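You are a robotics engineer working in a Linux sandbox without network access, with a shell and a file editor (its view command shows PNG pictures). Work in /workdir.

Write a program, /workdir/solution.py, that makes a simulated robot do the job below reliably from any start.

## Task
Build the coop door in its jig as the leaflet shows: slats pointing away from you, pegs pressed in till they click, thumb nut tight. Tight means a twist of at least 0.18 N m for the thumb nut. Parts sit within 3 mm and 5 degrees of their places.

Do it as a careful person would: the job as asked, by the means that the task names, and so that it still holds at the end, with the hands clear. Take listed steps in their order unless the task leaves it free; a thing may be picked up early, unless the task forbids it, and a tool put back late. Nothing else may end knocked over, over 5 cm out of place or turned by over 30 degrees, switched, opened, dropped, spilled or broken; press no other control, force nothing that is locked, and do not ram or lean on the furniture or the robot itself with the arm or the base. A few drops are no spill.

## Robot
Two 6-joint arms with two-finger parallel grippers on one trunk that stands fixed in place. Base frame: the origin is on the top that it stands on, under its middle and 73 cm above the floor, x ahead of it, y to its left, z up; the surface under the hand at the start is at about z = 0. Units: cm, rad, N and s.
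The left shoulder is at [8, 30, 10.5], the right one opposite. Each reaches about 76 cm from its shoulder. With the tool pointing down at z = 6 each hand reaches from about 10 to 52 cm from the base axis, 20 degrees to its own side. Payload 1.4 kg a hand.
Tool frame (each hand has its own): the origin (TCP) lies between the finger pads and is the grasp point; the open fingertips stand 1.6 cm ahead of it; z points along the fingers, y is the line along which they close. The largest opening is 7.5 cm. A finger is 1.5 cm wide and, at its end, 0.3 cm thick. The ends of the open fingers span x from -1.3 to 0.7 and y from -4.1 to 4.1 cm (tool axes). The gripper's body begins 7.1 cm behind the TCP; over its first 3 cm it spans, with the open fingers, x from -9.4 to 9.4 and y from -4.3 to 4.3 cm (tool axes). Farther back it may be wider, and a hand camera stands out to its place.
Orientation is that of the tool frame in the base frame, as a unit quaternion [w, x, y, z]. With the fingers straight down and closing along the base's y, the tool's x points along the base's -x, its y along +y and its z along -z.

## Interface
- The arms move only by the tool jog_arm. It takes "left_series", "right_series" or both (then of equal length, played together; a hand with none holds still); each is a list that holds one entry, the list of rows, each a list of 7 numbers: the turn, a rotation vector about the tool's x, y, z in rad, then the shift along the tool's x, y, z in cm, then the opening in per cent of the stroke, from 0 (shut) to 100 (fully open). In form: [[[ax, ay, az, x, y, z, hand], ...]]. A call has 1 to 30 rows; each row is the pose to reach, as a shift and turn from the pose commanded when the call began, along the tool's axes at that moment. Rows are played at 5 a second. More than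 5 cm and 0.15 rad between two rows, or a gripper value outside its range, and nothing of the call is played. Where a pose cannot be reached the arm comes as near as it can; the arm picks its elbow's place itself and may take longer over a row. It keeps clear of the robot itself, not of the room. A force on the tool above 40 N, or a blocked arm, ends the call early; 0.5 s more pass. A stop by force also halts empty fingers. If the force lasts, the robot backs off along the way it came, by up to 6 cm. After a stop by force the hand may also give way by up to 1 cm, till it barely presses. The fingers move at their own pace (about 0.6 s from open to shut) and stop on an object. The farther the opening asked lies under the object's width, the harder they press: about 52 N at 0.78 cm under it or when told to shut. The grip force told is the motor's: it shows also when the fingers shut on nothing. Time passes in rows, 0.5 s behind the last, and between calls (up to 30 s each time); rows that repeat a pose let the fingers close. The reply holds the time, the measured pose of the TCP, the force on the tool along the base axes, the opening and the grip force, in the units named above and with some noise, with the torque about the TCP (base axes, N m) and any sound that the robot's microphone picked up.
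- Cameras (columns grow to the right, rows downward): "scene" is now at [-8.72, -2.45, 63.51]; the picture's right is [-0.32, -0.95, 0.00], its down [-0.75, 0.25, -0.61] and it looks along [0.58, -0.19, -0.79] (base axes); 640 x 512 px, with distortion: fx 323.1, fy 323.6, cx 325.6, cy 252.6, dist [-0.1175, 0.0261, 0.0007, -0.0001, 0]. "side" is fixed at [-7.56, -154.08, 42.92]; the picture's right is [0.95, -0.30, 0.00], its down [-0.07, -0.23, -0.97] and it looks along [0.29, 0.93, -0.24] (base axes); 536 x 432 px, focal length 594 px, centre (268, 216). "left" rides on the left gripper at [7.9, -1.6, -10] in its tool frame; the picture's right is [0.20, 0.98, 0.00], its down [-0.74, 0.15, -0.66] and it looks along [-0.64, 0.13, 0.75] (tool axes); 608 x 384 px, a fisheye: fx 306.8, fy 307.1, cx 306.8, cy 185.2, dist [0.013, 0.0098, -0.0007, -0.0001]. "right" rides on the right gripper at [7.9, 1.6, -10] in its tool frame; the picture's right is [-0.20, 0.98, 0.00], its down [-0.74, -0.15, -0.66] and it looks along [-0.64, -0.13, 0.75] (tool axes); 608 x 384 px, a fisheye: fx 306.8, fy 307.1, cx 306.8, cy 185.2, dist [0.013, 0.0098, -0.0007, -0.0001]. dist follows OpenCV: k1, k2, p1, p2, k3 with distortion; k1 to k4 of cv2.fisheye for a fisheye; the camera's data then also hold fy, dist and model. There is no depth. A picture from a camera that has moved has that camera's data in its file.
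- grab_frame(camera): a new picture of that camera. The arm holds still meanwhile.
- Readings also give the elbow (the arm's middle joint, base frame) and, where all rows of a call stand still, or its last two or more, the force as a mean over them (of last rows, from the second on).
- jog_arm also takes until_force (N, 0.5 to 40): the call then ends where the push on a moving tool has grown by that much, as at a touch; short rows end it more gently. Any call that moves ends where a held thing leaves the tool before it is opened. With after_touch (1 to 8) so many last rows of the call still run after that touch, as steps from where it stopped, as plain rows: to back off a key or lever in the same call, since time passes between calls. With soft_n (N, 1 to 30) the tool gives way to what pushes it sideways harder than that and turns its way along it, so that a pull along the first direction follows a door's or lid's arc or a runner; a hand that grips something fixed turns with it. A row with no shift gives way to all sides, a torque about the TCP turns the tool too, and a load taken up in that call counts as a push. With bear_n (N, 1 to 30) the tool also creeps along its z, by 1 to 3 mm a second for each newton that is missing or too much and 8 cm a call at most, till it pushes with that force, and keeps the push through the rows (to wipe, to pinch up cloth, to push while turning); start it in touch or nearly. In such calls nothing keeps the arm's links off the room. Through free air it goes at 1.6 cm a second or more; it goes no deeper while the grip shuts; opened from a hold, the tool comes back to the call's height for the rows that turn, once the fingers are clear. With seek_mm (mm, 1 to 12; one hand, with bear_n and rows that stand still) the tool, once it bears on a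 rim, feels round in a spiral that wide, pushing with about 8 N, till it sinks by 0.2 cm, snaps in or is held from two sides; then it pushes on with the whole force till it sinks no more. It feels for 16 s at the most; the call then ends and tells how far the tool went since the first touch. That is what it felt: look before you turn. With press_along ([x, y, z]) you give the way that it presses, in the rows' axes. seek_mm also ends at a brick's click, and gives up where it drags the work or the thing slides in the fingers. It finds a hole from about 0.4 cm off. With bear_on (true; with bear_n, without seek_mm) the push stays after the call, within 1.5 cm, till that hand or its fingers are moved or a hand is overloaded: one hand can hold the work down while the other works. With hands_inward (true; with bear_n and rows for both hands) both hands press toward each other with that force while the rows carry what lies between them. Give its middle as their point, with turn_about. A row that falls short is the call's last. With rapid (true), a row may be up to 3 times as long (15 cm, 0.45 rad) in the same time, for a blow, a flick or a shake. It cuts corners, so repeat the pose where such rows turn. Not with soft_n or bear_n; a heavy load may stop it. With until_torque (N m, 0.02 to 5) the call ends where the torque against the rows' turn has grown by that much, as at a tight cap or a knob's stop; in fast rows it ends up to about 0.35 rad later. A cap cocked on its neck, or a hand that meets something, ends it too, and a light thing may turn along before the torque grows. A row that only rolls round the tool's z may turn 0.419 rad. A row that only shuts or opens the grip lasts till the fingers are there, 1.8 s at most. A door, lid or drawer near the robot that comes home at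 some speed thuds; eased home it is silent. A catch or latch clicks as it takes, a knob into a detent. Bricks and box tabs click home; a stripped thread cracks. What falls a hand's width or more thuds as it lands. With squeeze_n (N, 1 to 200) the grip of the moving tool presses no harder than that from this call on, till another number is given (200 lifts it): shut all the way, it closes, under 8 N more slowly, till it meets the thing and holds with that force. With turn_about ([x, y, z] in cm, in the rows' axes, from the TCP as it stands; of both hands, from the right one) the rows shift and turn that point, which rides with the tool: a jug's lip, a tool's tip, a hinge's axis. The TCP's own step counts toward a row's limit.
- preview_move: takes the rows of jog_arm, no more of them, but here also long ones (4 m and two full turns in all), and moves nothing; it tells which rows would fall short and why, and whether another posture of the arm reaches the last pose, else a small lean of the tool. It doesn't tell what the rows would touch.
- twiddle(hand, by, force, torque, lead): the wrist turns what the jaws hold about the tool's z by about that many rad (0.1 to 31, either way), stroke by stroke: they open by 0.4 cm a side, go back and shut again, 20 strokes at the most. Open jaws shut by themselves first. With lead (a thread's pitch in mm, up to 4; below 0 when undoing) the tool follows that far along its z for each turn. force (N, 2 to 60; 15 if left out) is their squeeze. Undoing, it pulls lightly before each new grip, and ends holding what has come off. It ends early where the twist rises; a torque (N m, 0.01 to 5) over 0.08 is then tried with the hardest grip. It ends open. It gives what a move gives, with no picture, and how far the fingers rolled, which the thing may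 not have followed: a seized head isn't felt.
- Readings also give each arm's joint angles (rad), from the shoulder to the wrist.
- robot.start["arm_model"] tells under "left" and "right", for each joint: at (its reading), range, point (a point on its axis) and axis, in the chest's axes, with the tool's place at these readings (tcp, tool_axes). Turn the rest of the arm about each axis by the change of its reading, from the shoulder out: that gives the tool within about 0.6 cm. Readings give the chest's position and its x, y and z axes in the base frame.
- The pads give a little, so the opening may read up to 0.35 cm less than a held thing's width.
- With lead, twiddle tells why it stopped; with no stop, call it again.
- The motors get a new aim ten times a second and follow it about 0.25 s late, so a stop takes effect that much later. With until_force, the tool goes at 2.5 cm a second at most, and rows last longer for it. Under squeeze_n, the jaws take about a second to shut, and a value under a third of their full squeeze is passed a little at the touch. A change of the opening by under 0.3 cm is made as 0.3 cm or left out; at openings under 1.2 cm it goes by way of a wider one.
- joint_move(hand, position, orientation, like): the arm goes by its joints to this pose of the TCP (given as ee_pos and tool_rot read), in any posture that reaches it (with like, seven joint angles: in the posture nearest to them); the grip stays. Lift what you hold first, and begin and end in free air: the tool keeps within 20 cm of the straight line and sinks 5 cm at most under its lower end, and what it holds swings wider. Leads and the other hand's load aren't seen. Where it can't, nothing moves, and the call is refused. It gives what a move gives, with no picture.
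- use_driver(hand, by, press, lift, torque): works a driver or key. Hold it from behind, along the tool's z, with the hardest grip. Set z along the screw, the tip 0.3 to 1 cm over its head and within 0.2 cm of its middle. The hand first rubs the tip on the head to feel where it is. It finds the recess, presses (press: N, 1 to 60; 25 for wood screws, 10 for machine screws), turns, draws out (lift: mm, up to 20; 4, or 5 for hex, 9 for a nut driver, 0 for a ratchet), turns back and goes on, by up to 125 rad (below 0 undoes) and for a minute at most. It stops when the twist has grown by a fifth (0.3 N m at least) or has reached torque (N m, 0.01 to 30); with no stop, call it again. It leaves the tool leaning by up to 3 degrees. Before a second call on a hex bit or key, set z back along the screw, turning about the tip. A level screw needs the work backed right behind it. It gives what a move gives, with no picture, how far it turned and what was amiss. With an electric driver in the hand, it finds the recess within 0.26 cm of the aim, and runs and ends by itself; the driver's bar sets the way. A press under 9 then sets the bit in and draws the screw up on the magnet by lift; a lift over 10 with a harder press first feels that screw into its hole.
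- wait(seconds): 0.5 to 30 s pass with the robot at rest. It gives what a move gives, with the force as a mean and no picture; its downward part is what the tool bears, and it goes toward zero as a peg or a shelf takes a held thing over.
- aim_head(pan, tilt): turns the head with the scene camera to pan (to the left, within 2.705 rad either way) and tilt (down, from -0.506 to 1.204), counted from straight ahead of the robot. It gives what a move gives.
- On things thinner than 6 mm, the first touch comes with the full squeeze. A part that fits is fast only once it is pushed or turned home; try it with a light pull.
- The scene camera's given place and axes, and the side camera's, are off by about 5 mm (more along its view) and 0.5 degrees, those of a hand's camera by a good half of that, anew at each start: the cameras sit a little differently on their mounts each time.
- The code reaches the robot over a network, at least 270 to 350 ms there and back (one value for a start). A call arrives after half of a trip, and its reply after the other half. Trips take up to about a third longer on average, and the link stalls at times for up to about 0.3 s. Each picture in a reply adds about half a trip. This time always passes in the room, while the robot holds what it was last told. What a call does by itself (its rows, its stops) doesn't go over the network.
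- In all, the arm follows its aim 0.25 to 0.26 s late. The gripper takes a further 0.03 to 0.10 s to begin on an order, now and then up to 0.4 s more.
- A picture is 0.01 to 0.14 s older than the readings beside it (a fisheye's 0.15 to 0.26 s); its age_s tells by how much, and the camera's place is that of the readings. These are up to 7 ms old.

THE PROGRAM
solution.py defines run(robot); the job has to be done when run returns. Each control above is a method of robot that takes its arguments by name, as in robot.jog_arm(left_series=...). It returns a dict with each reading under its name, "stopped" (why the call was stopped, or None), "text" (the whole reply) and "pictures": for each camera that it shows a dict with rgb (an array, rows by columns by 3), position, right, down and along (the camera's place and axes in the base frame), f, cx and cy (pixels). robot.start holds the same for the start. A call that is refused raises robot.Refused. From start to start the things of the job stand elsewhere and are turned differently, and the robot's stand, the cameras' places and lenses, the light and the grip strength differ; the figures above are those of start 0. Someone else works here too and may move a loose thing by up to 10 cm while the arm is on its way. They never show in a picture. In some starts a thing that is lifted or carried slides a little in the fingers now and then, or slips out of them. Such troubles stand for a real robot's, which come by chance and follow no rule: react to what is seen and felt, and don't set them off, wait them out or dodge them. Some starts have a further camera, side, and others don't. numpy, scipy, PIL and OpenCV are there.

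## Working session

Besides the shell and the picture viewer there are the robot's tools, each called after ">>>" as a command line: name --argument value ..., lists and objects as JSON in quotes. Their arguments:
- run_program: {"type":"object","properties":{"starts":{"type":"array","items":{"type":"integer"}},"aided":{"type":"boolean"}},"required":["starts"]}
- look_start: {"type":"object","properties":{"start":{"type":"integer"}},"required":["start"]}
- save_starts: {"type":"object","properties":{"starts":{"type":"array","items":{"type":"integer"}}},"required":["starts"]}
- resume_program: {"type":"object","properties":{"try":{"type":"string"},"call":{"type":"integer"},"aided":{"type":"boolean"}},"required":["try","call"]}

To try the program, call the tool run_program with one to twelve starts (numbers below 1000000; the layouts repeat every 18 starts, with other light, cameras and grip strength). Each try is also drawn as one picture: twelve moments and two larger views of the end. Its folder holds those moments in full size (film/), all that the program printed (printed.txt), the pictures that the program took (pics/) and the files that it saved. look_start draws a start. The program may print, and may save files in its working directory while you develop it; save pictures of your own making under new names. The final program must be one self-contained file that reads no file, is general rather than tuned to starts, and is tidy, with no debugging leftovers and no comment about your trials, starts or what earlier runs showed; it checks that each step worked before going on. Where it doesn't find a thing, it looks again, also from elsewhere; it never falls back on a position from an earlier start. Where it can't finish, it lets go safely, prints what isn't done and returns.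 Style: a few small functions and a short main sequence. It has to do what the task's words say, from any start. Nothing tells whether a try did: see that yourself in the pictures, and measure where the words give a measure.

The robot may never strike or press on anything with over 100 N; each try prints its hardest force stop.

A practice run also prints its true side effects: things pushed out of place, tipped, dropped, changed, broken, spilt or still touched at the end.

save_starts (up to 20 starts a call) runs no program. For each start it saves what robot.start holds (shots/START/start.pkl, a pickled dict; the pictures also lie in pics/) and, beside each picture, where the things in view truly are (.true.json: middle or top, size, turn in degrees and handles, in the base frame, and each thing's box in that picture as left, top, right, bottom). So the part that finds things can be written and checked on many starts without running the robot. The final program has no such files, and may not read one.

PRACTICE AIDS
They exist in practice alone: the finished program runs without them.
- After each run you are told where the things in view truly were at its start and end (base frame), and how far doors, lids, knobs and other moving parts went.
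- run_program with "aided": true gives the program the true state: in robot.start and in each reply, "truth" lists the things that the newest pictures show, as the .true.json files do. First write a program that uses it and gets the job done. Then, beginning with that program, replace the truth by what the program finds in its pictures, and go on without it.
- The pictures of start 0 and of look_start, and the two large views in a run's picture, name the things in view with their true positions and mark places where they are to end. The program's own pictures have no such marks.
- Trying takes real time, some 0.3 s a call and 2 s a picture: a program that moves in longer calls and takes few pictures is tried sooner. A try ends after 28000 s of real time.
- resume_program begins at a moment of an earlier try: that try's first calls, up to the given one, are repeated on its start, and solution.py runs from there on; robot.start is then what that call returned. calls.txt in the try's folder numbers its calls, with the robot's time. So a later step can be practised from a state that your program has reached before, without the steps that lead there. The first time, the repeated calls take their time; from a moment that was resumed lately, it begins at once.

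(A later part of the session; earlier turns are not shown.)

```bash
cd /workdir && cat src/10_geo.py src/15_things.py src/20_view.py src/25_hand.py
```

```text
"""Builds the coop door in its jig: brace, four slats, eight pegs, turn button, thumb nut.

Lengths are in cm, headings and tilts in degrees, poses are 4 x 4 matrices in the base frame.
"""
import cv2
import numpy as np
from scipy import ndimage
from scipy.optimize import least_squares
from scipy.spatial.transform import Rotation

inv, norm = np.linalg.inv, np.linalg.norm


class Trouble(Exception):
    """A step can't be finished."""


class Lost(Exception):
    """A step has to begin anew: its part has left the hand or won't go in, or the arm's way is barred."""


# ---------------------------------------------------------------- geometry

def pose(shift=(0, 0, 0), turn=(0, 0, 0)):
    """Pose (or array of poses) from a shift and a rotation vector."""
    shift, turn = np.broadcast_arrays(np.asarray(shift, float), np.asarray(turn, float))
    M = np.zeros(shift.shape[:-1] + (4, 4))
    M[..., :3, :3] = Rotation.from_rotvec(turn.reshape(-1, 3).copy()).as_matrix().reshape(M[..., :3, :3].shape)
    M[..., :3, 3], M[..., 3, 3] = shift, 1
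    return M


def from_axes(axes, place):
    u, _, vt = np.linalg.svd(np.transpose(axes))
    M = pose(place)
    M[:3, :3] = u @ vt
    return M


def twist(M):
    """Rotation vector and shift of a pose, as six numbers."""
    return np.concatenate([Rotation.from_matrix(M[..., :3, :3]).as_rotvec(), M[..., :3, 3]], -1)


def about(axis, degrees):
    return pose(turn=np.radians(degrees)[..., None] * np.eye(3)[axis])


def flat(x, y, z=0.0, yaw=0.0):
    return pose(np.stack(np.broadcast_arrays(x, y, z), -1)) @ about(2, np.asarray(yaw, float))


def tool(x, y, z, yaw=0.0, tilt=0.0):
    """Tool pose. Yaw is the heading from the hand's camera to its fingers; tilt swings them that way."""
    return flat(x, y, z, yaw) @ about(1, 180.0 - np.asarray(tilt, float))


def up(height):
    return flat(0, 0, height)


def carry(M, points):
    """Points moved by a pose (or by each of an array of poses)."""
    return np.asarray(points, float) @ np.swapaxes(M[..., :3, :3], -1, -2) + M[..., None, :3, 3]


def heading(M):
    return np.degrees(np.arctan2(M[..., 1, 0], M[..., 0, 0]))


def wrap(degrees, period=360):
    return (degrees + period / 2) % period - period / 2


def combos(*values):
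    """Every combination of the values, as one flat array for each."""
    return [a.ravel().astype(float) for a in np.meshgrid(*values, indexing="ij")]


# ---------------------------------------------------------------- the things, each in its own axes as it lies

def prism(outline, low, high):
    return np.array([[x, y, z] for z in (low, high) for x, y in outline], float)


def box(xs, ys, zs):
    return np.array([[x, y, z] for x in xs for y in ys for z in zs], float)


def circle(radius, corners=16):
    return radius * np.stack([f(np.arange(corners) * 2 * np.pi / corners) for f in (np.cos, np.sin)], 1)


def ramp(value, none, full):
    return np.clip((value - none) / (full - none), 0, 1)


class Kind:
    """A kind of thing: its convex pieces, its holes, and its tones beyond the table's (typical ones, and a test)."""

    def __init__(self, name, pieces, tones, likeness, period=180, holes=()):
        self.name, self.pieces, self.likeness, self.period = name, pieces, likeness, period
        self.tones, self.holes = np.array(tones, np.float32), np.reshape(holes, (-1, 3))
        self.points = np.concatenate(pieces)
        self.length, self.width, self.height = np.ptp(self.points, axis=0)
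        self.sure = 0.78 if name == 'peg' else 0.55


TABLE, WALL = np.array([[-4, -79], [74, 42]]), 44.5
FRAME_TOP, SLAT_THICK, BLOCK_TOP, NUT_THICK = 3.4, 1.2, 2.2, 1.6
DOOR_TOP, BRACE_SEAT, BOSS_TOP, STUD_TOP = FRAME_TOP + SLAT_THICK, 1.8, 4.7, 7.4
GROOVES = 6.2 * (np.arange(4) - 1.5)
HOLES = np.array([[x, y, FRAME_TOP] for x in (9.5, -9.5) for y in GROOVES])
STUD = (0, -14)
JIG = [box((-13.7, 13.7), (-18.2, 18.2), (0, 2.5)), box((-16.8, 14.1), (-18.55, 18.55), (0, 1.25)),
       box((-15.7, -14), (-14.5, 14.5), (0, 4.3)), box((-11.5, 11.5), (-16, 16), (0, 3.7)),
       box((-7, 7), (13, 16.6), (0, 4.8)), box((-1.3, 1.3), (-15.3, -12.7), (0, BOSS_TOP)),
       box((-0.3, 0.3), (-14.3, -13.7), (0, STUD_TOP))]
LEAFLET, LEAFLET_LEAN = box((0, 8), (-21.3, 21.3), (0, 30)), 25.0

# An upright peg has its tip at the origin. A lying one rests on its head's rim and on its shank, tip ahead.
UPRIGHT_PEG = [np.r_[prism(circle(0.79), 2.6, 3.6), prism(circle(0.6), 3.79, 3.8)],
               np.r_[prism(circle(0.4), 0.6, 2.6), prism(circle(0.22), 0, 0.01)]]
PEG_LYING = flat(1.87, 0, 0.29) @ about(1, -79.0)

BRACE = Kind("brace", [prism([(-14.05, 0), (-13.05, 1.6), (11.5, 1.6), (14.05, 0), (13.05, -1.6), (-11.5, -1.6)], 0, 1.6)], (0, 0, 0.08),
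             lambda light, red, yellow: ramp(yellow - red, 0.02, 0.06) * ramp(yellow, 0.34, 0.26) * ramp(red, -0.25, -0.15))
SLAT = Kind("slat", [prism([(-14, -2.4), (-14, 2.4), (11.76, 2.4), (14.16, 0), (11.76, -2.4)], 0, SLAT_THICK)], (0, 0.08, 0.47),
            lambda light, red, yellow: ramp(yellow - abs(red), 0.17, 0.3), 360, [(-9.5, 0, SLAT_THICK), (9.5, 0, SLAT_THICK)])
PEG = Kind("peg", [carry(PEG_LYING, piece) for piece in UPRIGHT_PEG], (0, 0.115, 0.06),
           lambda light, red, yellow: ramp(red, 0.04, 0.09) * ramp(red, 0.34, 0.26) * ramp(yellow, 0.3, 0.2), 360)
BUTTON = Kind("turn button", [box((-3.4, 3.4), (-1, 1), (0, 1.2))], (0, -0.7, 0.14),
              lambda light, red, yellow: ramp(red, -0.25, -0.4), 180, [(0, 0, 1.2)])
NUT = Kind("thumb nut", [prism(circle(1.4, 8), 0.4, NUT_THICK), prism(circle(0.6, 8), 0, 0.4)], (-0.7, -0.11, -0.19),
           lambda light, red, yellow: np.maximum(ramp(red + yellow + 0.1 * light, -0.17, -0.24), ramp(light, -0.9, -1.25))
           * ramp(red, -0.5, -0.35), 45, [(0, 0, NUT_THICK)])
BLOCK = Kind("peg block", [box((-7.7, 7.7), (-4.25, 4.25), (0, BLOCK_TOP))], (0, -0.04, -0.09),
             lambda light, red, yellow: ramp(red + yellow, -0.04, -0.09) * ramp(red + yellow, -0.28, -0.2))
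KINDS = [BRACE, SLAT, PEG, BUTTON, NUT, BLOCK]


# ---------------------------------------------------------------- pictures

class View:
    """A picture with its lens and pose. Its tones are brightness, red/green and green/blue, all as logs."""

    def __init__(self, picture):
        self.rgb = np.asarray(picture["rgb"], np.float32)
        self.pose = from_axes([picture["right"], picture["down"], picture["along"]], picture["position"])
        self.focal = np.array([picture["f"], picture.get("fy", picture["f"])])
        self.centre = np.array([picture["cx"], picture["cy"]])
        self.dist = np.r_[picture.get("dist", []), np.zeros(5)]
        self.fisheye = picture.get("model") == "fisheye"
        logs = np.log(cv2.GaussianBlur(self.rgb, (0, 0), 0.7) + 4)
        self.tones = np.dstack([logs.mean(2), logs[..., 0] - logs[..., 1], logs[..., 1] - logs[..., 2]])
        self.clear = np.ones(self.rgb.shape[:2], np.float32)

    def bend(self, d):
        """The lens' distortion of ideal picture coordinates."""
        k, r2 = self.dist, (d * d).sum(-1, keepdims=True)
        if self.fisheye:
            return d * (1 + r2 * (k[0] + r2 * (k[1] + r2 * (k[2] + r2 * k[3]))))
        p, r2 = k[[3, 2]], np.minimum(r2, 3)
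        return d * (1 + r2 * (k[0] + r2 * (k[1] + r2 * k[4])) + 2 * (d @ p)[..., None]) + p * r2

    def project(self, local):
        """Pixels of points given in the camera's own axes."""
        side = np.maximum(norm(local[..., :2], axis=-1), 1e-9)
        scale = np.arctan2(side, local[..., 2]) / side if self.fisheye else 1 / np.maximum(local[..., 2], 1e-3)
        return self.bend(local[..., :2] * scale[..., None]) * self.focal + self.centre

    def pixel(self, points):
        return self.project((np.asarray(points, float) - self.pose[:3, 3]) @ self.pose[:3, :3])

    def ray(self, pixels):
        """Directions of pixels in the camera's own axes."""
        seen = (np.asarray(pixels, float) - self.centre) / self.focal
        d = seen.copy()
        for _ in range(20):
            d += seen - self.bend(d)
        r = np.maximum(norm(d, axis=-1, keepdims=True), 1e-9)
        angle = r if self.fisheye else np.arctan(r)
        return np.concatenate([d / r * np.sin(angle), np.cos(angle)], -1)

    def ground(self, pixels, height):
        """Where the pixels' rays meet a level plane."""
        way = self.ray(pixels) @ self.pose[:3, :3].T
        return self.pose[:3, 3] + way * ((height - self.pose[2, 3]) / np.minimum(way[..., 2], -0.05))[..., None]

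    def sample(self, pixels):
        """Tones at a 2-d array of pixels, and whether each is in clear view."""
        u, v = np.moveaxis(pixels, -1, 0).astype(np.float32)
        return (cv2.remap(self.tones, u, v, cv2.INTER_LINEAR, borderMode=cv2.BORDER_REPLICATE),
                cv2.remap(self.clear, u, v, cv2.INTER_LINEAR) > 0.99)

    def plan(self, low, high, height, step):
        """The view from above of a level rectangle: its points, tones and clear part (rows run along x)."""
        x, y = np.meshgrid(*[np.arange(a, b, step) for a, b in zip(low[:2], high[:2])], indexing="ij")
        points = np.dstack([x, y, np.full_like(x, height)])
        return (points, *self.sample(self.pixel(points)))

    def balance(self, tone):
        """Makes the tones count from the table's: its given colour, and its brightness in this picture."""
        self.tones -= tone
        _, tones, clear = self.plan(*TABLE, 0, 0.7)
        plain = clear & (np.abs(tones[..., 1:]).max(-1) < 0.03)
        self.tones[..., 0] -= np.median(tones[plain, 0] if plain.sum() > 50 else self.tones[..., 0])

    def hide(self, points, margin=2):
        """Marks what lies behind the convex hull of these points as out of view."""
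        points = np.asarray(points)
        local = carry(inv(self.pose), (points[:, None] + np.linspace(0, 1, 5)[:, None, None, None] * (points - points[:, None])).reshape(-1, 3))
        local = local[local[:, 2] > (0.05 if self.fisheye else 0.4) * norm(local, axis=1)]
        if len(local):
            hull = local[cv2.convexHull(np.float32(local[:, :2] / local[:, 2:]), returnPoints=False)[:, 0]]
            edge = np.int32(self.project(np.linspace(hull, np.roll(hull, -1, 0), 12, axis=1).reshape(-1, 3)))
            cv2.fillPoly(self.clear, [edge], 0)
            cv2.polylines(self.clear, [edge], True, 0, 2 * margin)


# ---------------------------------------------------------------- the hand's shape, in the tool frame

# Cuts through a finger: z, and there its ends along x and its thickness.
FINGER = np.array([[1.6, -0.3, 0.7, 0.25], [0.8, -0.95, 0.7, 0.35], [0, -1.5, 0.7, 0.47], [-1.3, -2.4, 0.7, 0.72],
                   [-2.4, -3.6, 0.7, 1.15], [-3.5, -5.5, 0.7, 1.6], [-4.3, -7.3, 0.7, 1.9], [-5.2, -9.4, 0.7, 2.3],
                   [-7, -9.4, 0.7, 2.4]])
PAD = np.array([0.15, 0, 1.12])      # the middle of the pads' ends
# Balls (middle, radius) round the gripper's body and its camera's stalk.
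BODY = np.array([[-4.4, 0, -10.5, 4.5], [-4.4, 0, -15, 3.8], [-0.5, 0, -9.5, 3], [-7, 0, -9, 3], [4, 0, -10.7, 1.8]])


def finger_points(opening, across=2):
    """Points on both fingers, by finger and cut."""
    return np.array([[[[x, side * (opening / 2 + y), z] for x in np.linspace(back, front, across) for y in (0, thick)]
                      for z, back, front, thick in FINGER] for side in (-1, 1)])


def hide_hand(view, hand, opening):
    for finger in finger_points(opening):
        for cuts in (finger[:4], finger[3:]):
            view.hide(carry(hand, cuts.reshape(-1, 3)))
    view.clear[int(0.8 * len(view.clear)):] = 0


def pinch(x, y, z, yaw=0.0, tilt=0.0):
    """The tool pose that has the pads' ends at this point."""
    return tool(x, y, z, yaw, tilt) @ pose(-PAD)
```

```bash
cd /workdir && cat src/30_arm.py src/40_calib.py
```

```text
# ---------------------------------------------------------------- arms

JOINTS = [0, 1, 3, 4, 5, 6]
FRICTION = np.array([2.5, 4, 3, 7, 7, 10]) * 1e-3      # how far each joint trails its aim, rad
SHAKE = np.r_[np.repeat(np.linspace(2.2, 0.6, 8) * np.resize([1, -1], 8), 2), 0, 0]
# What an arm's readings are off by, as typical sizes: joint zeros, sag per N m, stand, camera mount, play.
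ZEROS, SAG, STAND, MOUNT, PLAY = (slice(i, i + 6) for i in range(0, 30, 6))
SPREAD = np.r_[0.012, 0.02, 0.02, 0.04, 0.04, 0.05, 1e-6, 0.001, 0.001, 0.01, 0.01, 0.005, 2, 2, 0.8, 0.015, 0.015, 1e-6,
               [0.25] * 3, [0.005] * 3, [1e-6] * 3, [0.002] * 3]


class Arm:
    """One arm, driven in true poses by way of its fitted errors."""

    def __init__(self, robot, side):
        self.robot, self.side, self.reply = robot, side, robot.start
        model, chest = robot.start["arm_model"][side], np.array(robot.start["chest position"])
        self.zero, self.limits = np.array(model["at"])[JOINTS], np.array(model["range"])[JOINTS].T
        self.points, self.axes = np.array(model["point"])[JOINTS] + chest, np.array(model["axis"])[JOINTS]
        self.axes /= norm(self.axes, axis=1, keepdims=True)
        self.home = from_axes(model["tool_axes"], model["tcp"] + chest)
        self.base = self.points[0]
        self.lens = View(robot.start["pictures"][side])
        self.mount = inv(self.reading()) @ self.lens.pose
        hide_hand(self.lens, self.reading(), 7.5)
        self.errors = np.zeros(len(SPREAD))
        self.q = self.joints(self.reading(), self.zero)      # the joint angles last aimed at
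        self.opening, self.tone, self.sounds = 7.5, None, ""
        self.barred = np.zeros((0, 6))      # joint angles at which it was stopped in free air

    def read(self, name):
        return self.reply[f"{self.side}_{name}"]

    def reading(self):
        return pose(self.read("ee_pos"), Rotation.from_quat(np.roll(self.read("tool_rot"), -1)).as_rotvec())

    def chain(self, q):
        """Tool pose, joint places and joint axes of the ideal arm."""
        M, places, axes = np.eye(4), [], []
        for i, (point, axis) in enumerate(zip(self.points, self.axes)):
            link = pose(turn=(q[..., i] - self.zero[i])[..., None] * axis)
            link[..., :3, 3] = point - link[..., :3, :3] @ point
            M = M @ link
            places.append(M[..., :3, :3] @ point + M[..., :3, 3])
            axes.append(M[..., :3, :3] @ axis)
        return M @ self.home, np.stack(places, -2), np.stack(axes, -2)

    def joints(self, goal, q, rounds=4):
        """Joint angles that bring the ideal arm nearest to the goal, starting from q."""
        q = np.broadcast_to(q, goal.shape[:-2] + (6,))
        for _ in range(rounds):
            M, places, axes = self.chain(q)
            turn = np.cross(M[..., :3, :3], goal[..., :3, :3], axis=-2).sum(-1) / 2
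            miss = np.concatenate([goal[..., :3, 3] - M[..., :3, 3], 20 * turn], -1)
            rates = np.concatenate([np.cross(axes, M[..., None, :3, 3] - places), 20 * axes], -1)
            step = np.linalg.solve(rates @ np.swapaxes(rates, -1, -2) + 0.2 * np.eye(6), rates @ miss[..., None])[..., 0]
            step /= np.maximum(1, np.abs(step).max(-1, keepdims=True) / 0.5)
            q = np.clip(q + step, self.limits[0] + 0.03, self.limits[1] - 0.03)
        return q

    def weight(self, q):
        """The torque of the arm's own weight at each joint, N m."""
        M, places, axes = self.chain(q)
        lumps = [(1, 1.3, places[..., 1:3, :].mean(-2)), (2, 0.9, places[..., 2:4, :].mean(-2)),
                 (3, 0.47, places[..., 4, :]), (4, 0.37, places[..., 5, :]), (5, 0.75, carry(M, [[-2, 0, -9]])[..., 0, :])]
        return sum((np.arange(6) <= last) * (axes * np.cross(at[..., None, :] - places, [0, 0, -0.098 * mass])).sum(-1)
                   for last, mass, at in lumps)

    def stand(self, errors):
        return pose(self.base + errors[STAND][:3], errors[STAND][3:]) @ pose(-self.base)

    def true(self, q, errors=None, weight=None):
        """Where the tool really is at these joint readings."""
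        errors = self.errors if errors is None else errors
        weight = self.weight(q) if weight is None else weight
        return self.stand(errors) @ self.chain(q + errors[ZEROS] + errors[SAG] * weight + errors[PLAY] * np.tanh(weight / 0.05))[0]

    def eye(self, errors=None):
        """The hand camera's pose in the tool frame."""
        errors = self.errors if errors is None else errors
        return self.mount @ pose(errors[MOUNT][:3], errors[MOUNT][3:])

    def solve(self, goal, q=None):
        """Joint readings that truly bring the tool to the goal, and whether they do."""
        if q is None:
            way = goal[..., :2, 3] - 18 * goal[..., :2, 2] - self.base[:2]
            bearing = np.arctan2(way[..., 1], way[..., 0])
            roll = np.radians(wrap(np.degrees(bearing - np.arctan2(-goal[..., 0, 1], goal[..., 1, 1]))))
            mirror = self.axes[0, 2]
            q = np.stack(np.broadcast_arrays(mirror * bearing, 0.4, 1.3, 0.9, 1.57, mirror * np.clip(roll, -1.9, 1.9)), -1)
        for rounds in (6, 6, 3):
            q = self.joints(goal @ inv(self.true(q)) @ self.chain(q)[0], q, rounds)
        return q, np.abs((self.true(q) - goal) * [20, 20, 20, 1]).max((-1, -2)) < 0.03

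    def aim(self):
        """The true pose last aimed at."""
        return self.true(self.q)

    def where(self):
        """The true pose by the last reading."""
        return self.true(self.joints(self.reading(), self.q))

    def play(self, rows, **options):
        """Runs rows of joint angles. False if the arm was stopped on the way."""
        for first in range(0, len(rows), 30):
            part = np.array(rows[first:first + 30])
            steps = twist(inv(self.chain(self.q)[0]) @ self.chain(part)[0])
            series = np.c_[steps, np.full(len(part), self.opening / 7.5 * 100)].tolist()
            self.q = part[-1]
            self.reply = self.robot.jog_arm(**{self.side + "_series": [series]}, **options)
            self.sounds += str(self.reply.get("heard", ""))
            if self.reply["stopped"] or "out of reach" in self.reply["text"]:
                self.sync()
                if "left the tool" in str(self.reply["stopped"]):
                    raise Lost
                return False
        return True

    def sync(self, share=1.0):
        """Draws the joint angles last aimed at toward those that are read."""
        self.q = self.q + share * (self.joints(self.reading(), self.q, 8) - self.q)

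    def rows(self, waypoints, pace):
        """Rows from the present aim through joint waypoints, at most pace cm apart."""
        rows = [self.q]
        for q in waypoints:
            step = np.diff(self.chain(np.linspace(rows[-1], q, 9))[0], axis=0)
            need = max(norm(step[:, :3, 3], axis=1).max() / pace, norm(step[:, :3, :3], axis=(1, 2)).max() / 0.17)
            rows += list(np.linspace(rows[-1], q, int(8 * need) + 2)[1:])
        return rows[1:]

    def shake(self, q, size=1.0):
        """Rows that rock the joints about q, less and less, so that friction leaves them there."""
        return list(q + size * SHAKE[:, None] * FRICTION * [1, 1, -1, 1, 1, 1])

    def follow(self, waypoints, pace=3.0, settle=False):
        """Goes through joint waypoints in free air."""
        rows = self.rows(waypoints, pace)
        if not self.play(rows + (self.shake(rows[-1]) if settle else rows[-1:])):
            return False
        if settle:
            self.sync(0.6)
        return True

    def line(self, goal):
        """Joint waypoints of the straight way to the goal."""
        begin = self.aim()
        whole = twist(inv(begin) @ goal)
        parts = np.linspace(0, 1, int(max(norm(whole[3:]) / 3, norm(whole[:3]) / 0.12)) + 2)[1:, None]
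        return list(self.solve(begin @ pose(parts * whole[3:], parts * whole[:3]), self.q)[0])

    def move(self, goal, pace=3.0, settle=False):
        return self.follow(self.line(goal), pace, settle)

    def settle(self, goal, pace=1.5, within=0.1):
        """Comes to rest at the goal, in free air. Returns how far off it is."""
        for _ in range(2):
            self.move(goal, pace, True)
            off = norm((self.where() - goal)[:3, 3])
            if not within < off < 0.6:
                break
        return off

    def grip(self, opening, **options):
        self.opening = opening
        self.play([self.q] * 5, **options)
        return self.read("gripper_width")

    def snap(self):
        """A picture of the hand's camera, with its true pose and the joint readings that go with it."""
        view = View(self.robot.grab_frame(camera=self.side)["pictures"][self.side])
        view.q = self.joints(view.pose @ inv(self.mount), self.q)
        view.pose = self.true(view.q) @ self.eye()
        return view


# ---------------------------------------------------------------- measuring the arms' errors

FINGERTIPS = np.array([[0.6, -3.92, 1.45], [0.6, 3.92, 1.45]])


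def table_tone(view):
    """The commonest colour on the table top."""
    _, tones, clear = view.plan(*TABLE, 0, 0.7)
    bins = np.arange(0.04, 0.45, 0.005)
    count = ndimage.gaussian_filter(np.histogram2d(*tones[clear][:, 1:].T, bins=[bins, bins])[0], 3, mode="constant")
    return np.r_[0, bins[list(np.unravel_index(count.argmax(), count.shape))]].astype(np.float32)


def surface_height(ring):
    """The height of the surface with these tones, or None if it is no plain, known one."""
    light, red, yellow = np.median(ring, 0)
    if (np.ptp(np.percentile(ring, [4, 96], axis=0), axis=0) > [0.45, 0.2, 0.3]).any():
        return None
    for height, fits in ((FRAME_TOP, red > 0.3), (SLAT_THICK, yellow > 0.3 and 0 < red < 0.2),
                         (BLOCK_TOP, -0.08 < red < -0.02 and -0.14 < yellow < -0.05 and light > -0.3),
                         (0.0, max(abs(red), abs(yellow)) < 0.05)):
        if fits:
            return height


def find_dots(view, middle, reach=24, step=0.08):
    """Holes and knots: their pixels, and the heights of the surfaces they lie in."""
    points, tones, clear = view.plan(middle - reach, middle + reach, middle[2], step)
    eye = view.pose[:3, 3]
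    clear &= norm(points[..., :2] - eye[:2], axis=2) < 1.9 * (eye[2] - middle[2])
    light = np.ascontiguousarray(tones[..., 0])
    depth = cv2.morphologyEx(light, cv2.MORPH_BLACKHAT, np.ones((int(1.6 / step) | 1,) * 2, np.uint8))
    labels = ndimage.label((depth > 0.3) & (depth > 0.45 * ndimage.maximum_filter(depth, int(0.9 / step))))[0]
    dots, pad = [], int(0.5 / step)
    for number, box in enumerate(ndimage.find_objects(labels), 1):
        sizes = [(s.stop - s.start) * step for s in box]
        box = tuple(slice(max(s.start - pad, 0), s.stop + pad) for s in box)
        if not (0.25 < min(sizes) and max(sizes) < min(1.4, 1.5 * min(sizes)) and clear[box].all()):
            continue
        away = ndimage.distance_transform_edt(labels[box] != number) * step
        ring = tones[box][(away > 0.25) & (away < 0.45)]
        height = surface_height(ring) if depth[box][away == 0].max() > 0.45 else None
        if height is not None:
            dark = np.clip(1 - np.exp(light[box] - np.median(ring[:, 0])) - 0.15, 0, 0.4) * (away < 0.2)
            if dark.any():
                dots.append([*view.pixel((points[box] * dark[..., None]).sum((0, 1)) / dark.sum()), height])
    return np.reshape(dots, (-1, 3))


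def match_dots(seen, known, reach, near):
    """For each seen dot the index of the known one (or -1), after the common shift that pairs the most."""
    if not len(seen):
        return np.zeros(0, int)
    gaps = (known - seen[:, None]) * [1, 1, 50]
    shifts = np.r_[np.zeros((1, 3)), gaps[norm(gaps, axis=2) < reach]]
    misses = norm(gaps - shifts[:, None, None], axis=3)
    best = misses[(np.minimum(misses.min(2), near).sum(1) + 0.15 * norm(shifts, axis=1)).argmin()]
    return np.where(best.min(1) < near, best.argmin(1), -1)


def find_fingertips(arm, views):
    """The pixels of the open fingers' ends, from what stays dark in all the views."""
    light = np.percentile([view.rgb.mean(2) for view in views], 75, axis=0)
    tips = []
    for u, v in views[0].project(carry(inv(arm.mount), FINGERTIPS)).astype(int):
        patch = cv2.resize(light[v - 22:v + 23, u - 22:u + 23], None, fx=5, fy=5, interpolation=cv2.INTER_CUBIC)
        labels = ndimage.label(patch < (np.median(patch[:25]) + np.percentile(patch[-25:], 10)) / 2)[0]
        rows, columns = np.nonzero(labels == np.bincount(labels[labels > 0]).argmax())
        tips.append([u - 22.4 + columns[rows < rows.min() + 10].mean() / 5, v - 22.4 + rows.min() / 5])
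    return np.array(tips)


def fit_errors(arm, views, sights, marks, anchors, tips):
    """Fits the arm's errors so that all sights (view, mark, pixel) of each mark agree. Returns the misses in pixels.

    The first marks are also drawn to their anchors (x, y, doubt).
    """
    which, mark, pixels = sights[:, 0].astype(int), sights[:, 1].astype(int), sights[:, 2:]
    q, lens = np.array([view.q for view in views]), views[0]
    weight, rays, seen, trust = arm.weight(q), lens.ray(pixels), np.unique(mark), np.ones(len(sights))
    tied = seen[seen < len(anchors)]

    def misses(errors):
        eyes = (arm.true(q, errors, weight) @ arm.eye(errors))[which]
        way = np.einsum("nij,nj->ni", eyes[:, :3, :3], rays)
        far = (marks[mark, 2] - eyes[:, 2, 3]) / way[:, 2]
        share = trust / far ** 4
        for axis in (0, 1):
            spots = eyes[:, axis, 3] + far * way[:, axis]
            marks[seen, axis] = np.bincount(mark, share * spots)[seen] / np.bincount(mark, share)[seen]
        return lens.project(np.einsum("nji,nj->ni", eyes[:, :3, :3], marks[mark] - eyes[:, :3, 3])) - pixels

    def residuals(x):
        dots = misses(x * SPREAD) * np.sqrt(trust)[:, None]
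        ties = (marks[tied, :2] - anchors[tied, :2]) / anchors[tied, 2:] * np.sqrt(np.minimum(np.bincount(mark, trust)[tied], 1))[:, None]
        fingers = lens.project(carry(inv(arm.eye(x * SPREAD)), FINGERTIPS)) - tips
        return np.r_[dots.ravel() / 0.7, ties.ravel(), fingers.ravel() / 0.7, x]

    for scale in (6, 2, 1.2):
        arm.errors = SPREAD * least_squares(residuals, arm.errors / SPREAD, max_nfev=3).x
        trust = 1 / (1 + (norm(misses(arm.errors), axis=1) / scale) ** 2)
    return norm(misses(arm.errors), axis=1)


def calibrate(arm, views, holes, doubt):
    """Fits the arm's errors to the dots in its views, taking them in one by one. The first ones show the known holes."""
    marks, sights, tips = holes.copy(), np.zeros((0, 4)), find_fingertips(arm, views)
    anchors, misses = np.c_[holes[:, :2], np.full(len(holes), doubt)], np.zeros(0)
    for number, view in enumerate(views):
        view.pose = arm.true(view.q) @ arm.eye()
        dots = find_dots(view, view.ground(view.centre - [0, 70], SLAT_THICK))
        dots = dots[(dots[:, 2] < FRAME_TOP) | (holes[0, 2] > BLOCK_TOP)]
        seen = view.ground(dots[:, :2], dots[:, 2])
        pairs = match_dots(seen, marks, *((5.0, 1.7) if len(sights) < 8 else (2.0, 0.8 + doubt)))
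        for dot, place, mark in zip(dots, seen, pairs):
            if mark < 0 and dot[2] != FRAME_TOP:
                mark, marks = len(marks), np.r_[marks, [place]]
            if mark >= 0:
                sights = np.r_[sights, [[number, mark, *dot[:2]]]]
        if len(sights) > 2:
            misses = fit_errors(arm, views, sights, marks, anchors, tips)
    for view in views:
        view.pose = arm.true(view.q) @ arm.eye()
    print('   calib', arm.side, len(misses), np.percentile(misses, [50, 90]), np.degrees(arm.errors[:6]), arm.errors[12:15])      # DEV
```

```bash
cd /workdir && cat src/50_find.py src/60_plan.py
```

```text
# ---------------------------------------------------------------- finding things

LYING = np.array([3, 3, 0, 0, 0, 0.5])      # how far a fit may shift and turn a thing that lies flat


def outline(view, pieces, M):
    """Points on a thing's outline as the camera sees it (in the thing's axes), with their outward picture normals."""
    eye, points, normals = view.pose[:3, 3], [], []
    shadows = [((carry(M, p) - eye)[:, :2] / np.maximum(eye[2] - carry(M, p)[:, 2:], 0.1)).astype(np.float32) for p in pieces]
    spacing = np.clip(np.ptp(np.concatenate(pieces)) / 30, 0.2, 0.6)
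    for piece, shadow in zip(pieces, shadows):
        hull = piece[cv2.convexHull(shadow, returnPoints=False)[:, 0]]
        for a, b in zip(hull, np.roll(hull, -1, 0)):
            count = int(np.ceil(norm(b - a) / spacing))
            for point in a + (b - a) * ((np.arange(count) + 0.5) / count)[:, None]:
                way = carry(M, [point])[0] - eye
                if not any(cv2.pointPolygonTest(cv2.convexHull(other), tuple(way[:2] / max(-way[2], 0.1)), False) > 0
                           for other in shadows if other is not shadow):
                    points.append(point)
                    normals.append((b - a) / norm(b - a))
    points = np.array(points)
    along = view.pixel(carry(M, points + 0.01 * np.array(normals))) - view.pixel(carry(M, points))
    return points, along[:, ::-1] * [-1, 1] / norm(along, axis=1, keepdims=True)


def find_edges(view, kind, pixels, normals, reach):
    """How far out along each normal the kind's colour ends, whether that place is in view and whether it ends there."""
    steps = np.arange(-np.ceil(reach) - 3, np.ceil(reach) + 3.1, 0.5)
    tones, clear = view.sample(pixels[:, None] + steps[:, None] * normals[:, None])
    inside, weights = tones[:, :3].mean(1), [0.4 if kind.tones[0] else 0, 1, 1]
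    alike = clear[:, 0] & (kind.likeness(*inside.T) > 0.5)
    own = np.median(inside[alike], 0) if alike.sum() > 3 else kind.tones
    contrast = (own - tones[:, -3:].mean(1)) * weights
    contrast = np.where(clear[:, -1:] & (norm(contrast, axis=1, keepdims=True) > 0.04), contrast, kind.tones * weights)
    size = np.maximum(norm(contrast, axis=1), 0.06)
    drop = -ndimage.gaussian_filter1d((tones * weights * contrast[:, None]).sum(2) / size[:, None] ** 2, 2, axis=1, order=1)
    clear = ndimage.minimum_filter1d(clear, 7, axis=1)
    rows, at = np.arange(len(pixels)), (drop * clear * np.exp(-0.5 * (steps / reach) ** 2))[:, 4:-4].argmax(1) + 4
    before, peak, after = (drop[rows, at + i] for i in (-1, 0, 1))
    shift = steps[at] + 0.5 * np.clip((after - before) / np.maximum(2 * (2 * peak - before - after), 1e-9), -1, 1)
    within = kind.likeness(*(sum(tones[rows, np.maximum(at - i, 0)] for i in (4, 5, 6)) / 3).T)
    return shift, clear[:, len(steps) // 2], clear[rows, at] & (peak > 0.04) & (within > 0.3)


def find_hole(view, M, reach=0.7, step=0.04):
    """The middle of a dark round hole near the origin of M, in its plane; None if none is in clear view."""
    x, y = np.mgrid[-reach - 0.8:reach + 0.8:step, -reach - 0.8:reach + 0.8:step]
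    points = carry(M, np.dstack([x, y, 0 * x]))
    tones, clear = view.sample(view.pixel(points))
    light, r = np.exp(tones[..., 0]), np.hypot(*np.ogrid[-19:20, -19:20]) * step
    core, ring = (cv2.filter2D(light, -1, np.float32(part / part.sum())) for part in (r < 0.35, (r > 0.55) & (r < 0.75)))
    best = np.unravel_index(np.where(np.hypot(x, y) < reach, core / ring, 9).argmin(), x.shape)
    away = np.hypot(x - x[best], y - y[best])
    if core[best] > 0.65 * ring[best] or not clear[away < 0.6].all():
        return None
    dark = ramp(light, 0.8 * ring[best], 0.5 * (ring[best] + core[best])) * (away < 0.62)
    return (points * dark[..., None]).sum((0, 1)) / dark.sum()


def fit_pose(view, kind, guess, freedom=LYING, reaches=(1.0, 0.5, 0.25, 0.15), holed=True):
    """Moves a thing's pose till its outline and holes lie on the picture's.

    Returns the pose, the share of the outline in view, and the share of that which the picture bears out.
    """
    x, M = np.zeros(6), guess
    for reach in reaches:
        points, normals = outline(view, kind.pieces, M)
        pixels = view.pixel(carry(M, points))
        scale = view.focal[0] / np.median(norm(carry(M, points) - view.pose[:3, 3], axis=1))
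        shift, shown, found = find_edges(view, kind, pixels, normals, max(reach * scale, 2))
        if found.sum() < 6:
            return M, shown.mean(), 0.0
        targets = (pixels + shift[:, None] * normals)[found]
        holes = [(hole, find_hole(view, M @ pose(hole))) for hole in kind.holes if holed and reach < 0.3]
        holes = np.reshape([pair for pair in holes if pair[1] is not None], (-1, 2, 3))

        def residuals(x):
            M = guess @ pose(*(x * freedom).reshape(2, 3))
            edges = ((view.pixel(carry(M, points[found])) - targets) * normals[found]).sum(1)
            edges /= (1 + (edges / max(0.8, 0.4 * reach * scale)) ** 2) ** 0.25
            return np.r_[edges, 8 * (view.pixel(carry(M, holes[:, 0])) - view.pixel(holes[:, 1])).ravel(), x]

        x = least_squares(residuals, x, max_nfev=8).x
        M = guess @ pose(*(x * freedom).reshape(2, 3))
    found[found] = np.abs(residuals(x)[:found.sum()]) < max(1.1, 0.08 * scale)
    ends = np.abs(points[:, 1]) < 0.47 * kind.width
    agreed = [(found & shown & part).sum() / max((shown & part).sum(), 1) for part in (True, ends)]
    return M, min(shown.mean(), 2 * shown[ends].mean()), min(agreed[0], agreed[1] + 0.15)


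def stands_out(view, kind, M):
    """How much more of the kind's colour lies within a thing's outline (in its worst piece) than just round it."""
    hulls = [cv2.convexHull(np.int32(16 * view.pixel(carry(M, piece)))) for piece in kind.pieces]
    masks = [cv2.fillConvexPoly(np.zeros(view.clear.shape, np.uint8), hull, 1, shift=4) > 0 for hull in hulls]
    away = cv2.distanceTransform(np.uint8(~np.any(masks, 0)), cv2.DIST_L2, 3)
    ring = (away > 1.5) & (away < 2.5 + 0.4 * view.focal[0] / norm(M[:3, 3] - view.pose[:3, 3]))
    shares = [kind.likeness(*view.tones[part & (view.clear > 0)].T) for part in masks + [ring]]
    shares = [share.mean() if len(share) else 0.5 for share in shares]
    return min(shares[:-1]) - shares[-1]


def candidates(view, kind, level):
    """Rough poses at which the kind's footprint matches its colour in the view from above."""
    step, eye = np.clip(kind.width / 8, 0.2, 0.5), view.pose[:3, 3]
    reach = 2.0 * (eye[2] - level)
    low, high = np.maximum(TABLE[0], eye[:2] - reach), np.minimum(TABLE[1], eye[:2] + reach)
    points, tones, clear = view.plan(low, high, level + kind.height / 2, step)
    clear &= norm(points[..., :2] - eye[:2], axis=2) < reach
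    votes = np.float32((kind.likeness(*np.moveaxis(tones, -1, 0)) - 0.4) * clear)
    half = int((kind.length / 2 + 2.5) / step)
    yaws = np.arange(0, 360 if kind is PEG else min(kind.period, 180), min(45, 140 / kind.length))
    scores = []
    for yaw in yaws:
        shape = np.zeros((2 * half + 1,) * 2, np.uint8)
        for piece in kind.pieces:
            corners = carry(flat(0, 0, 0, yaw), piece)[:, 1::-1] / step + half
            cv2.fillConvexPoly(shape, cv2.convexHull(np.int32(16 * corners)), 1, shift=4)
        away = ndimage.distance_transform_edt(1 - shape) * step
        ring = (away > 0.3) & (away < 0.4 + 3 * step)
        scores.append(cv2.filter2D(votes, -1, np.float32(shape / shape.sum() - ring / ring.sum()), borderType=cv2.BORDER_CONSTANT))
    best, turn, found = np.max(scores, 0), np.argmax(scores, 0), []
    while best.max() > 0.38 and len(found) < 12:
        at = np.unravel_index(best.argmax(), best.shape)
        found.append(flat(*points[at][:2], level, yaws[turn[at]]))
        local = np.abs(carry(inv(found[-1]), points))
        best[(local[..., 0] < 0.5 * kind.length + 0.5) & (local[..., 1] < 0.5 * kind.width + 0.8)] = 0
    return found


def same(kind, M, other):
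    """Whether two things of a kind can't lie at both of these poses."""
    x, y, z = np.abs((inv(M) @ other)[:3, 3])
    return x < 0.7 * kind.length and y < 0.8 * kind.width and z < 1


def find(view, kind, level=0.0):
    """The poses of all things of this kind that lie at the level in good view."""
    fits, found = [], []
    for guess in candidates(view, kind, level):
        for turn in np.arange(0.0, kind.period, 180):
            M, shown, agreed = fit_pose(view, kind, guess @ about(2, turn))
            if shown > 0.6 and agreed > 0.6 and (kind is not NUT or find_hole(view, M @ up(NUT_THICK), 0.3) is not None):
                fits.append(((agreed + stands_out(view, kind, M)) / 2, M))
    for score, M in sorted(fits, key=lambda fit: -fit[0]):
        if score > kind.sure and not any(same(kind, M, other) or same(kind, other, M) for other in found):
            found.append(M)
    return found


def largest_patch(view, low, height, gap, test):
    """The points of a level plane that make the largest patch whose tones pass the test, bridging gaps of some cells."""
    points, tones, clear = view.plan(low, TABLE[1], height, 0.25)
    passed = ndimage.binary_opening(clear & test(*np.moveaxis(cv2.GaussianBlur(tones, (0, 0), 0.7), -1, 0)))
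    labels, count = ndimage.label(ndimage.binary_dilation(passed, iterations=gap))
    labels *= passed
    return points[labels == 1 + np.bincount(labels.ravel())[1:].argmax()][:, :2] if count else np.zeros((0, 2))


def find_frame(view):
    """The pose of the red door frame, its long side across x; None if it isn't in full view."""
    patch = largest_patch(view, TABLE[0], FRAME_TOP, 1, lambda light, red, yellow: red > 0.27)
    middle, sides, angle = cv2.minAreaRect(np.float32(patch))
    return flat(*middle, 0, wrap(angle, 90)) if np.abs(np.sort(sides) - [23, 32]).max() < 2.5 else None


def find_leaflet(view, frame):
    """The pose of the pale leaflet that leans behind the jig, from its foot; None if it isn't in view."""
    patch = largest_patch(view, frame[:2, 3] + [13, -45], 0, 6,
                          lambda light, red, yellow: (light > -0.1) & (abs(red + 0.095) < 0.04) & (abs(yellow + 0.135) < 0.045))
    if len(patch) < 2000:
        return None
    front = np.percentile(patch[:, 0], 0.5)
    foot = patch[patch[:, 0] < front + 4, 1]
    return flat(front - 0.5, (foot.min() + foot.max()) / 2) @ about(1, LEAFLET_LEAN)


# ---------------------------------------------------------------- planning

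def gaps(points, solids):
    """Each point's distance from the nearest solid (a pose, and points whose bounding box it fills)."""
    least, spread = np.full(points.shape[:-1], 8.0), points.reshape(-1, 3)
    low, high = spread.min(0) - 8, spread.max(0) + 8
    for M, corners in solids:
        if (carry(M, corners).min(0) < high).all() and (carry(M, corners).max(0) > low).all():
            out = np.abs(carry(inv(M), points) - (corners.min(0) + corners.max(0)) / 2) - np.ptp(corners, axis=0) / 2
            least = np.minimum(least, norm(np.maximum(out, 0), axis=-1) + np.minimum(out.max(-1), 0))
    return least


def skin(kind):
    """Points along the edges of a kind's bounding box."""
    corners = box(*np.transpose([kind.points.min(0), kind.points.max(0)]))
    return np.concatenate(np.linspace(corners[:4], corners[4:], int(kind.length / 1.2) + 2))


def clearance(arm, q, opening, solids, cargo=np.zeros((0, 3)), tips_free=0.0):
    """The least room round the arm, its hand and its cargo (points in the tool frame) at each set of joint angles.

    The lowest 'tips_free' cm of room over the table are not asked of the fingers and the cargo.
    """
    near = np.r_[finger_points(opening, 3).reshape(-1, 3), cargo]
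    balls = np.r_[np.c_[near, np.zeros(len(near))], BODY, [[*arm.mount[:3, 3] + [0.6, 0, -0.7], 1.9]]]
    places = carry(arm.stand(arm.errors), arm.chain(q)[1])
    links = np.stack([places[:, 4], places[:, 3], 0.7 * places[:, 3] + 0.3 * places[:, 2]], 1)
    points = np.concatenate([carry(arm.true(q), balls[:, :3]), links], 1)
    floor = points[..., 2] + np.r_[np.full(len(near), tips_free), np.zeros(points.shape[1] - len(near))]
    upper_arm = norm(points[:, :, None] - np.linspace(places[:, 1], places[:, 2], 8, axis=1)[:, None], axis=3).min(2) - 4.5
    room = np.min([gaps(points, solids), floor, WALL - points[..., 1], upper_arm], 0) - np.r_[balls[:, 3], 3.8, 3.8, 3.2]
    return room.min(1) - 3 * (np.abs(q[:, None] - arm.barred).max(2) < 0.15).any(1)


def leeway(arm, q):
    """How far the nearest joint is from the end of its range, in degrees."""
    return np.degrees(np.minimum(q - arm.limits[0], arm.limits[1] - q).min(-1))


def route(arm, end, solids, cargo):
    """Joint waypoints to the joint angles 'end': straight there if that is clear, else over the top or drawn in."""
    ends = np.array([arm.q, end])
    poses, routes, worst = arm.true(ends), [[end]], []
    for height in (9, 12, 16):
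        tops = arm.solve(up(np.maximum(height - poses[:, 2, 3], 0)) @ poses, ends)[0]
        drawn = [np.r_[q[0], 0.1, 1.6, 1.1, q[4:]] for q in tops]
        routes += [[*tops, end], [tops[0], *drawn, tops[1], end]]
    rooms = clearance(arm, ends, arm.opening, solids, cargo)
    for waypoints in routes:
        rows = np.array(arm.rows(waypoints, 1.2))
        wanted = (rooms - 0.2 + 0.15 * norm(arm.true(rows)[:, None, :3, 3] - poses[:, :3, 3], axis=2)).min(1)
        worst.append((clearance(arm, rows, arm.opening, solids, cargo) - np.minimum(wanted, 2)).min())
        if worst[-1] > 0:
            break
    return routes[int(np.argmax(worst))]


def rate(arm, tools, opening, solids):
    """How good each tool pose is to work at: room round it (1 cm counts in full) and joint range. Below 0 is unfit."""
    q, reached = arm.solve(tools)
    above, also = arm.solve(up(HOVER) @ tools, q)
    score, good = np.full(len(tools), -9.0), reached & also
    if good.any():
        room = clearance(arm, q[good], opening, solids, tips_free=0.9)
        room = np.minimum(room, clearance(arm, (q + above)[good] / 2, opening, solids))
        score[good] = np.minimum(room, 1) + 12 * np.minimum(room - 0.25, 0)
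        score[good] -= np.clip(1 - np.minimum(leeway(arm, q), leeway(arm, above))[good] / 12, 0, 1) * 0.3
    return score


def grips(places, gap, yaws, tilts, leans=0):
    """Tool poses, in a thing's axes, for every mix of places along it, yaws, tilts and leans, with a gap under the fingers."""
    x, yaw, tilt, lean = combos(places, yaws, tilts, leans)
    tools = flat(x, 0, 0, yaw) @ about(0, lean) @ pinch(0, 0, 0, 0, tilt)
    return up(gap - carry(tools, finger_points(2.2).reshape(-1, 3))[..., 2].min(1)) @ tools


HOVER = 3.5
HEAD = carry(PEG_LYING, [[0, 0, 3.2]])[0]
# The grips with which each kind is built in, best first, and those that only serve to lay it down elsewhere.
WORK_GRIPS = {BRACE: grips(0, 0.3, [0, 180], [15, 25, 5]), SLAT: grips(-4, 0.2, 0, [15, 8, 22]),
              PEG: grips(HEAD[0], 0.05, 0, 42), BUTTON: grips(0, 0.2, [0, 180], [10, 0, 20]),
              NUT: tool(0, 0, 2.2, np.arange(22.5, 360, 45))}
SPARE_GRIPS = {BRACE: grips([0, -3, 3, -6, 6], 0.35, [0, 180], [0, 20, 35, -15]),
               SLAT: grips([0, -3, 3, -6, 6], 0.3, [0, 180], [0, 20, 35]),
               PEG: np.r_[grips(HEAD[0], 0.05, [0, 180, 20, -20, 160, -160, 40, -40, 140, -140], [0, 15, -20, 30, 44], [0, -20, 20]),
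                          grips(0, -0.1, [90, -90], [0, 15, -15, 30, 44])],
               BUTTON: np.r_[grips([0, -2, 2], 0.25, [0, 180, 25, -25, 155, -155], [0, 20, -20, 35, 44]),
                             grips(0, 0.25, [90, -90], [0, 20, 35, 44])],
               NUT: grips(0, 0.3, np.arange(22.5, 360, 45), [0, 20, -20, 35, 44])}


def span(kind, grip):
    """How wide a kind is between the fingers of a grip."""
    part = kind.pieces[0] if kind.length < 5 else box((-0.7, 0.7), (-kind.width / 2, kind.width / 2), (0, 1))
    return np.ptp(part @ grip[:3, 1]) if abs(grip[0, 1]) < 0.95 else kind.length


class Plan:
    """How to take a thing: the arm, the grip in the thing's axes, the opening, and the spot to lay or drag it to, if any."""

    def __init__(self, score, arm=None, grip=None, opening=None, spot=None, drag=False):
        self.score, self.arm, self.grip, self.opening, self.spot, self.drag = score, arm, grip, opening, spot, drag


def plan_grip(arm, kind, M, solids):
    """The best work grip on a thing at M."""
    work, opening = WORK_GRIPS[kind], kind.width + 1.3
    score = rate(arm, M @ work, opening, solids) - np.linspace(0, 0.03, len(work))
    return Plan(score.max(), arm, work[score.argmax()], opening)


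def free_spots(arm, kind, solids):
    """Free places on the table where the arm could take such a thing with a work grip, and their scores."""
    bearing, radius, turn = combos(np.arange(-100, 91, 5), np.arange(22, 46, 3), np.arange(-90, 91, 30 if kind.length < 9 else 15))
    spots = flat(*(arm.base[:2, None] + radius * [np.cos(np.radians(bearing)), np.sin(np.radians(bearing))]), 0, bearing + turn)
    points = carry(spots, skin(kind))
    inland = np.minimum(points[..., :2] - TABLE[0], TABLE[1] - points[..., :2]).min((1, 2)) - 4
    room = np.minimum(gaps(points, solids).min(1), inland)
    keep = np.argsort(np.random.default_rng(0).random(len(room)) - np.minimum(room, 3.5))[:min(500, (room > 1).sum())]
    worth = np.minimum(room[keep] / 3, rate(arm, spots[keep] @ WORK_GRIPS[kind][0], kind.width + 1.3, solids))
    return spots[keep][worth > 0.3], worth[worth > 0.3]


def plan_relay(builder, arms, kind, M, solids):
    """The best way for one of the arms to move a thing from M to a spot from which the builder can build it in."""
    (spots, worth), spare, best = free_spots(builder, kind, solids), SPARE_GRIPS[kind], Plan(-9)
    spans = np.round([span(kind, grip) for grip in spare], 1)
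    awkward = (np.abs(spare[:, 0, 1]) * 0.6 * (kind is not NUT) + np.abs(spare[:, 2, 1]) * 1.2 + (1 + spare[:, 2, 2]) / 2
               + np.abs(carry(spare, [PAD])[:, 0, 0] - HEAD[0] * (kind is PEG)) / 30)
    for arm, margin in [(arm, margin) for arm in arms for margin in (1.3, 0.6) if len(spots)]:
        openings, taking = np.minimum(spans + margin + (arm.side == "left"), 7.5), np.zeros(len(spare))
        for opening in np.unique(openings):
            taking[openings == opening] = rate(arm, M @ spare[openings == opening], opening, solids)
        taking = np.minimum(taking, margin - 0.3) - awkward
        for i in np.argsort(-taking)[:12]:
            if taking[i] > best.score + 0.05:
                laying = np.minimum(rate(arm, spots @ spare[i], openings[i], solids), worth)
                score = taking[i] + np.minimum(laying - 0.5, 0) + 0.2 * (laying - 1) - norm(spots[:, :2, 3] - M[:2, 3], axis=1) / 300
                best = max(best, Plan(score.max(), arm, spare[i], openings[i], spots[score.argmax()]), key=lambda plan: plan.score)
    return best


def plan_drag(arm, kind, M, solids):
    """The best way to draw a thing a little toward free room and into reach, with the fingers' ends on its top."""
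    ways = flat(*circle(1, 16).T[..., None] * [0.5, 2, 4])
    rooms = gaps(carry(ways @ M, skin(kind)), solids).min(2)
    far = norm((ways[:, -1] @ M)[:, :2, 3] - arm.base[:2], axis=1)
    way = ways[(np.minimum(rooms, [0.3, 1, 3]) @ [5, 1, 0.3] - np.maximum(np.abs(far - 33) - 9, 0) / 5).argmax(), -1]
    places = HEAD[0] if kind is PEG else kind.length * np.array([0, -0.15, 0.15, -0.3, 0.3, -0.4, 0.4])
    touches = up(kind.height) @ grips(places, 0, np.arange(0, 360, 180 if kind is PEG else 20), [0, 15, 30, 44])
    score = np.minimum(*(rate(arm, shift @ M @ touches, 0.9, solids) for shift in (np.eye(4), way)))
    score -= (1 + touches[:, 2, 2]) / 2 + np.abs(touches[:, 0, 3]) / 30
    return Plan(score.max() / 2 - 1.8, arm, touches[score.argmax()], 0.9, way @ M, True)


def lookouts(arm, points, solids, near):
    """Joint angles from which the hand's camera shows the points: close, steep and like the tool pose 'near' first."""
    yaw, tilt, slant, far = combos(np.arange(0, 360, 20), [-15, 0, 20, 40], [15, 27, 40], [16, 20, 25, 31])
    aims = arm.mount[:3, 3] * [1, 0, 1] + far[:, None] * np.c_[-np.sin(np.radians(slant)), 0 * far, np.cos(np.radians(slant))]
    tools = tool(*points.mean(0), yaw, tilt) @ pose(-aims)
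    shown = arm.lens.sample(arm.lens.project(carry(inv(tools @ arm.eye()), points)))[1].mean(1)
    score = 4 * shown - far / 20 - np.maximum(tilt + slant - 20, 0) / 50 - norm((tools - near)[:, :3, :3], axis=(1, 2)) / 4
    q, reached = arm.solve(tools)
    score, q = score[reached], q[reached]
    if len(q):
        score += 5 * np.minimum(clearance(arm, q, 7.5, solids) - 1.8, 0)
    return q[np.argsort(-score)]
```

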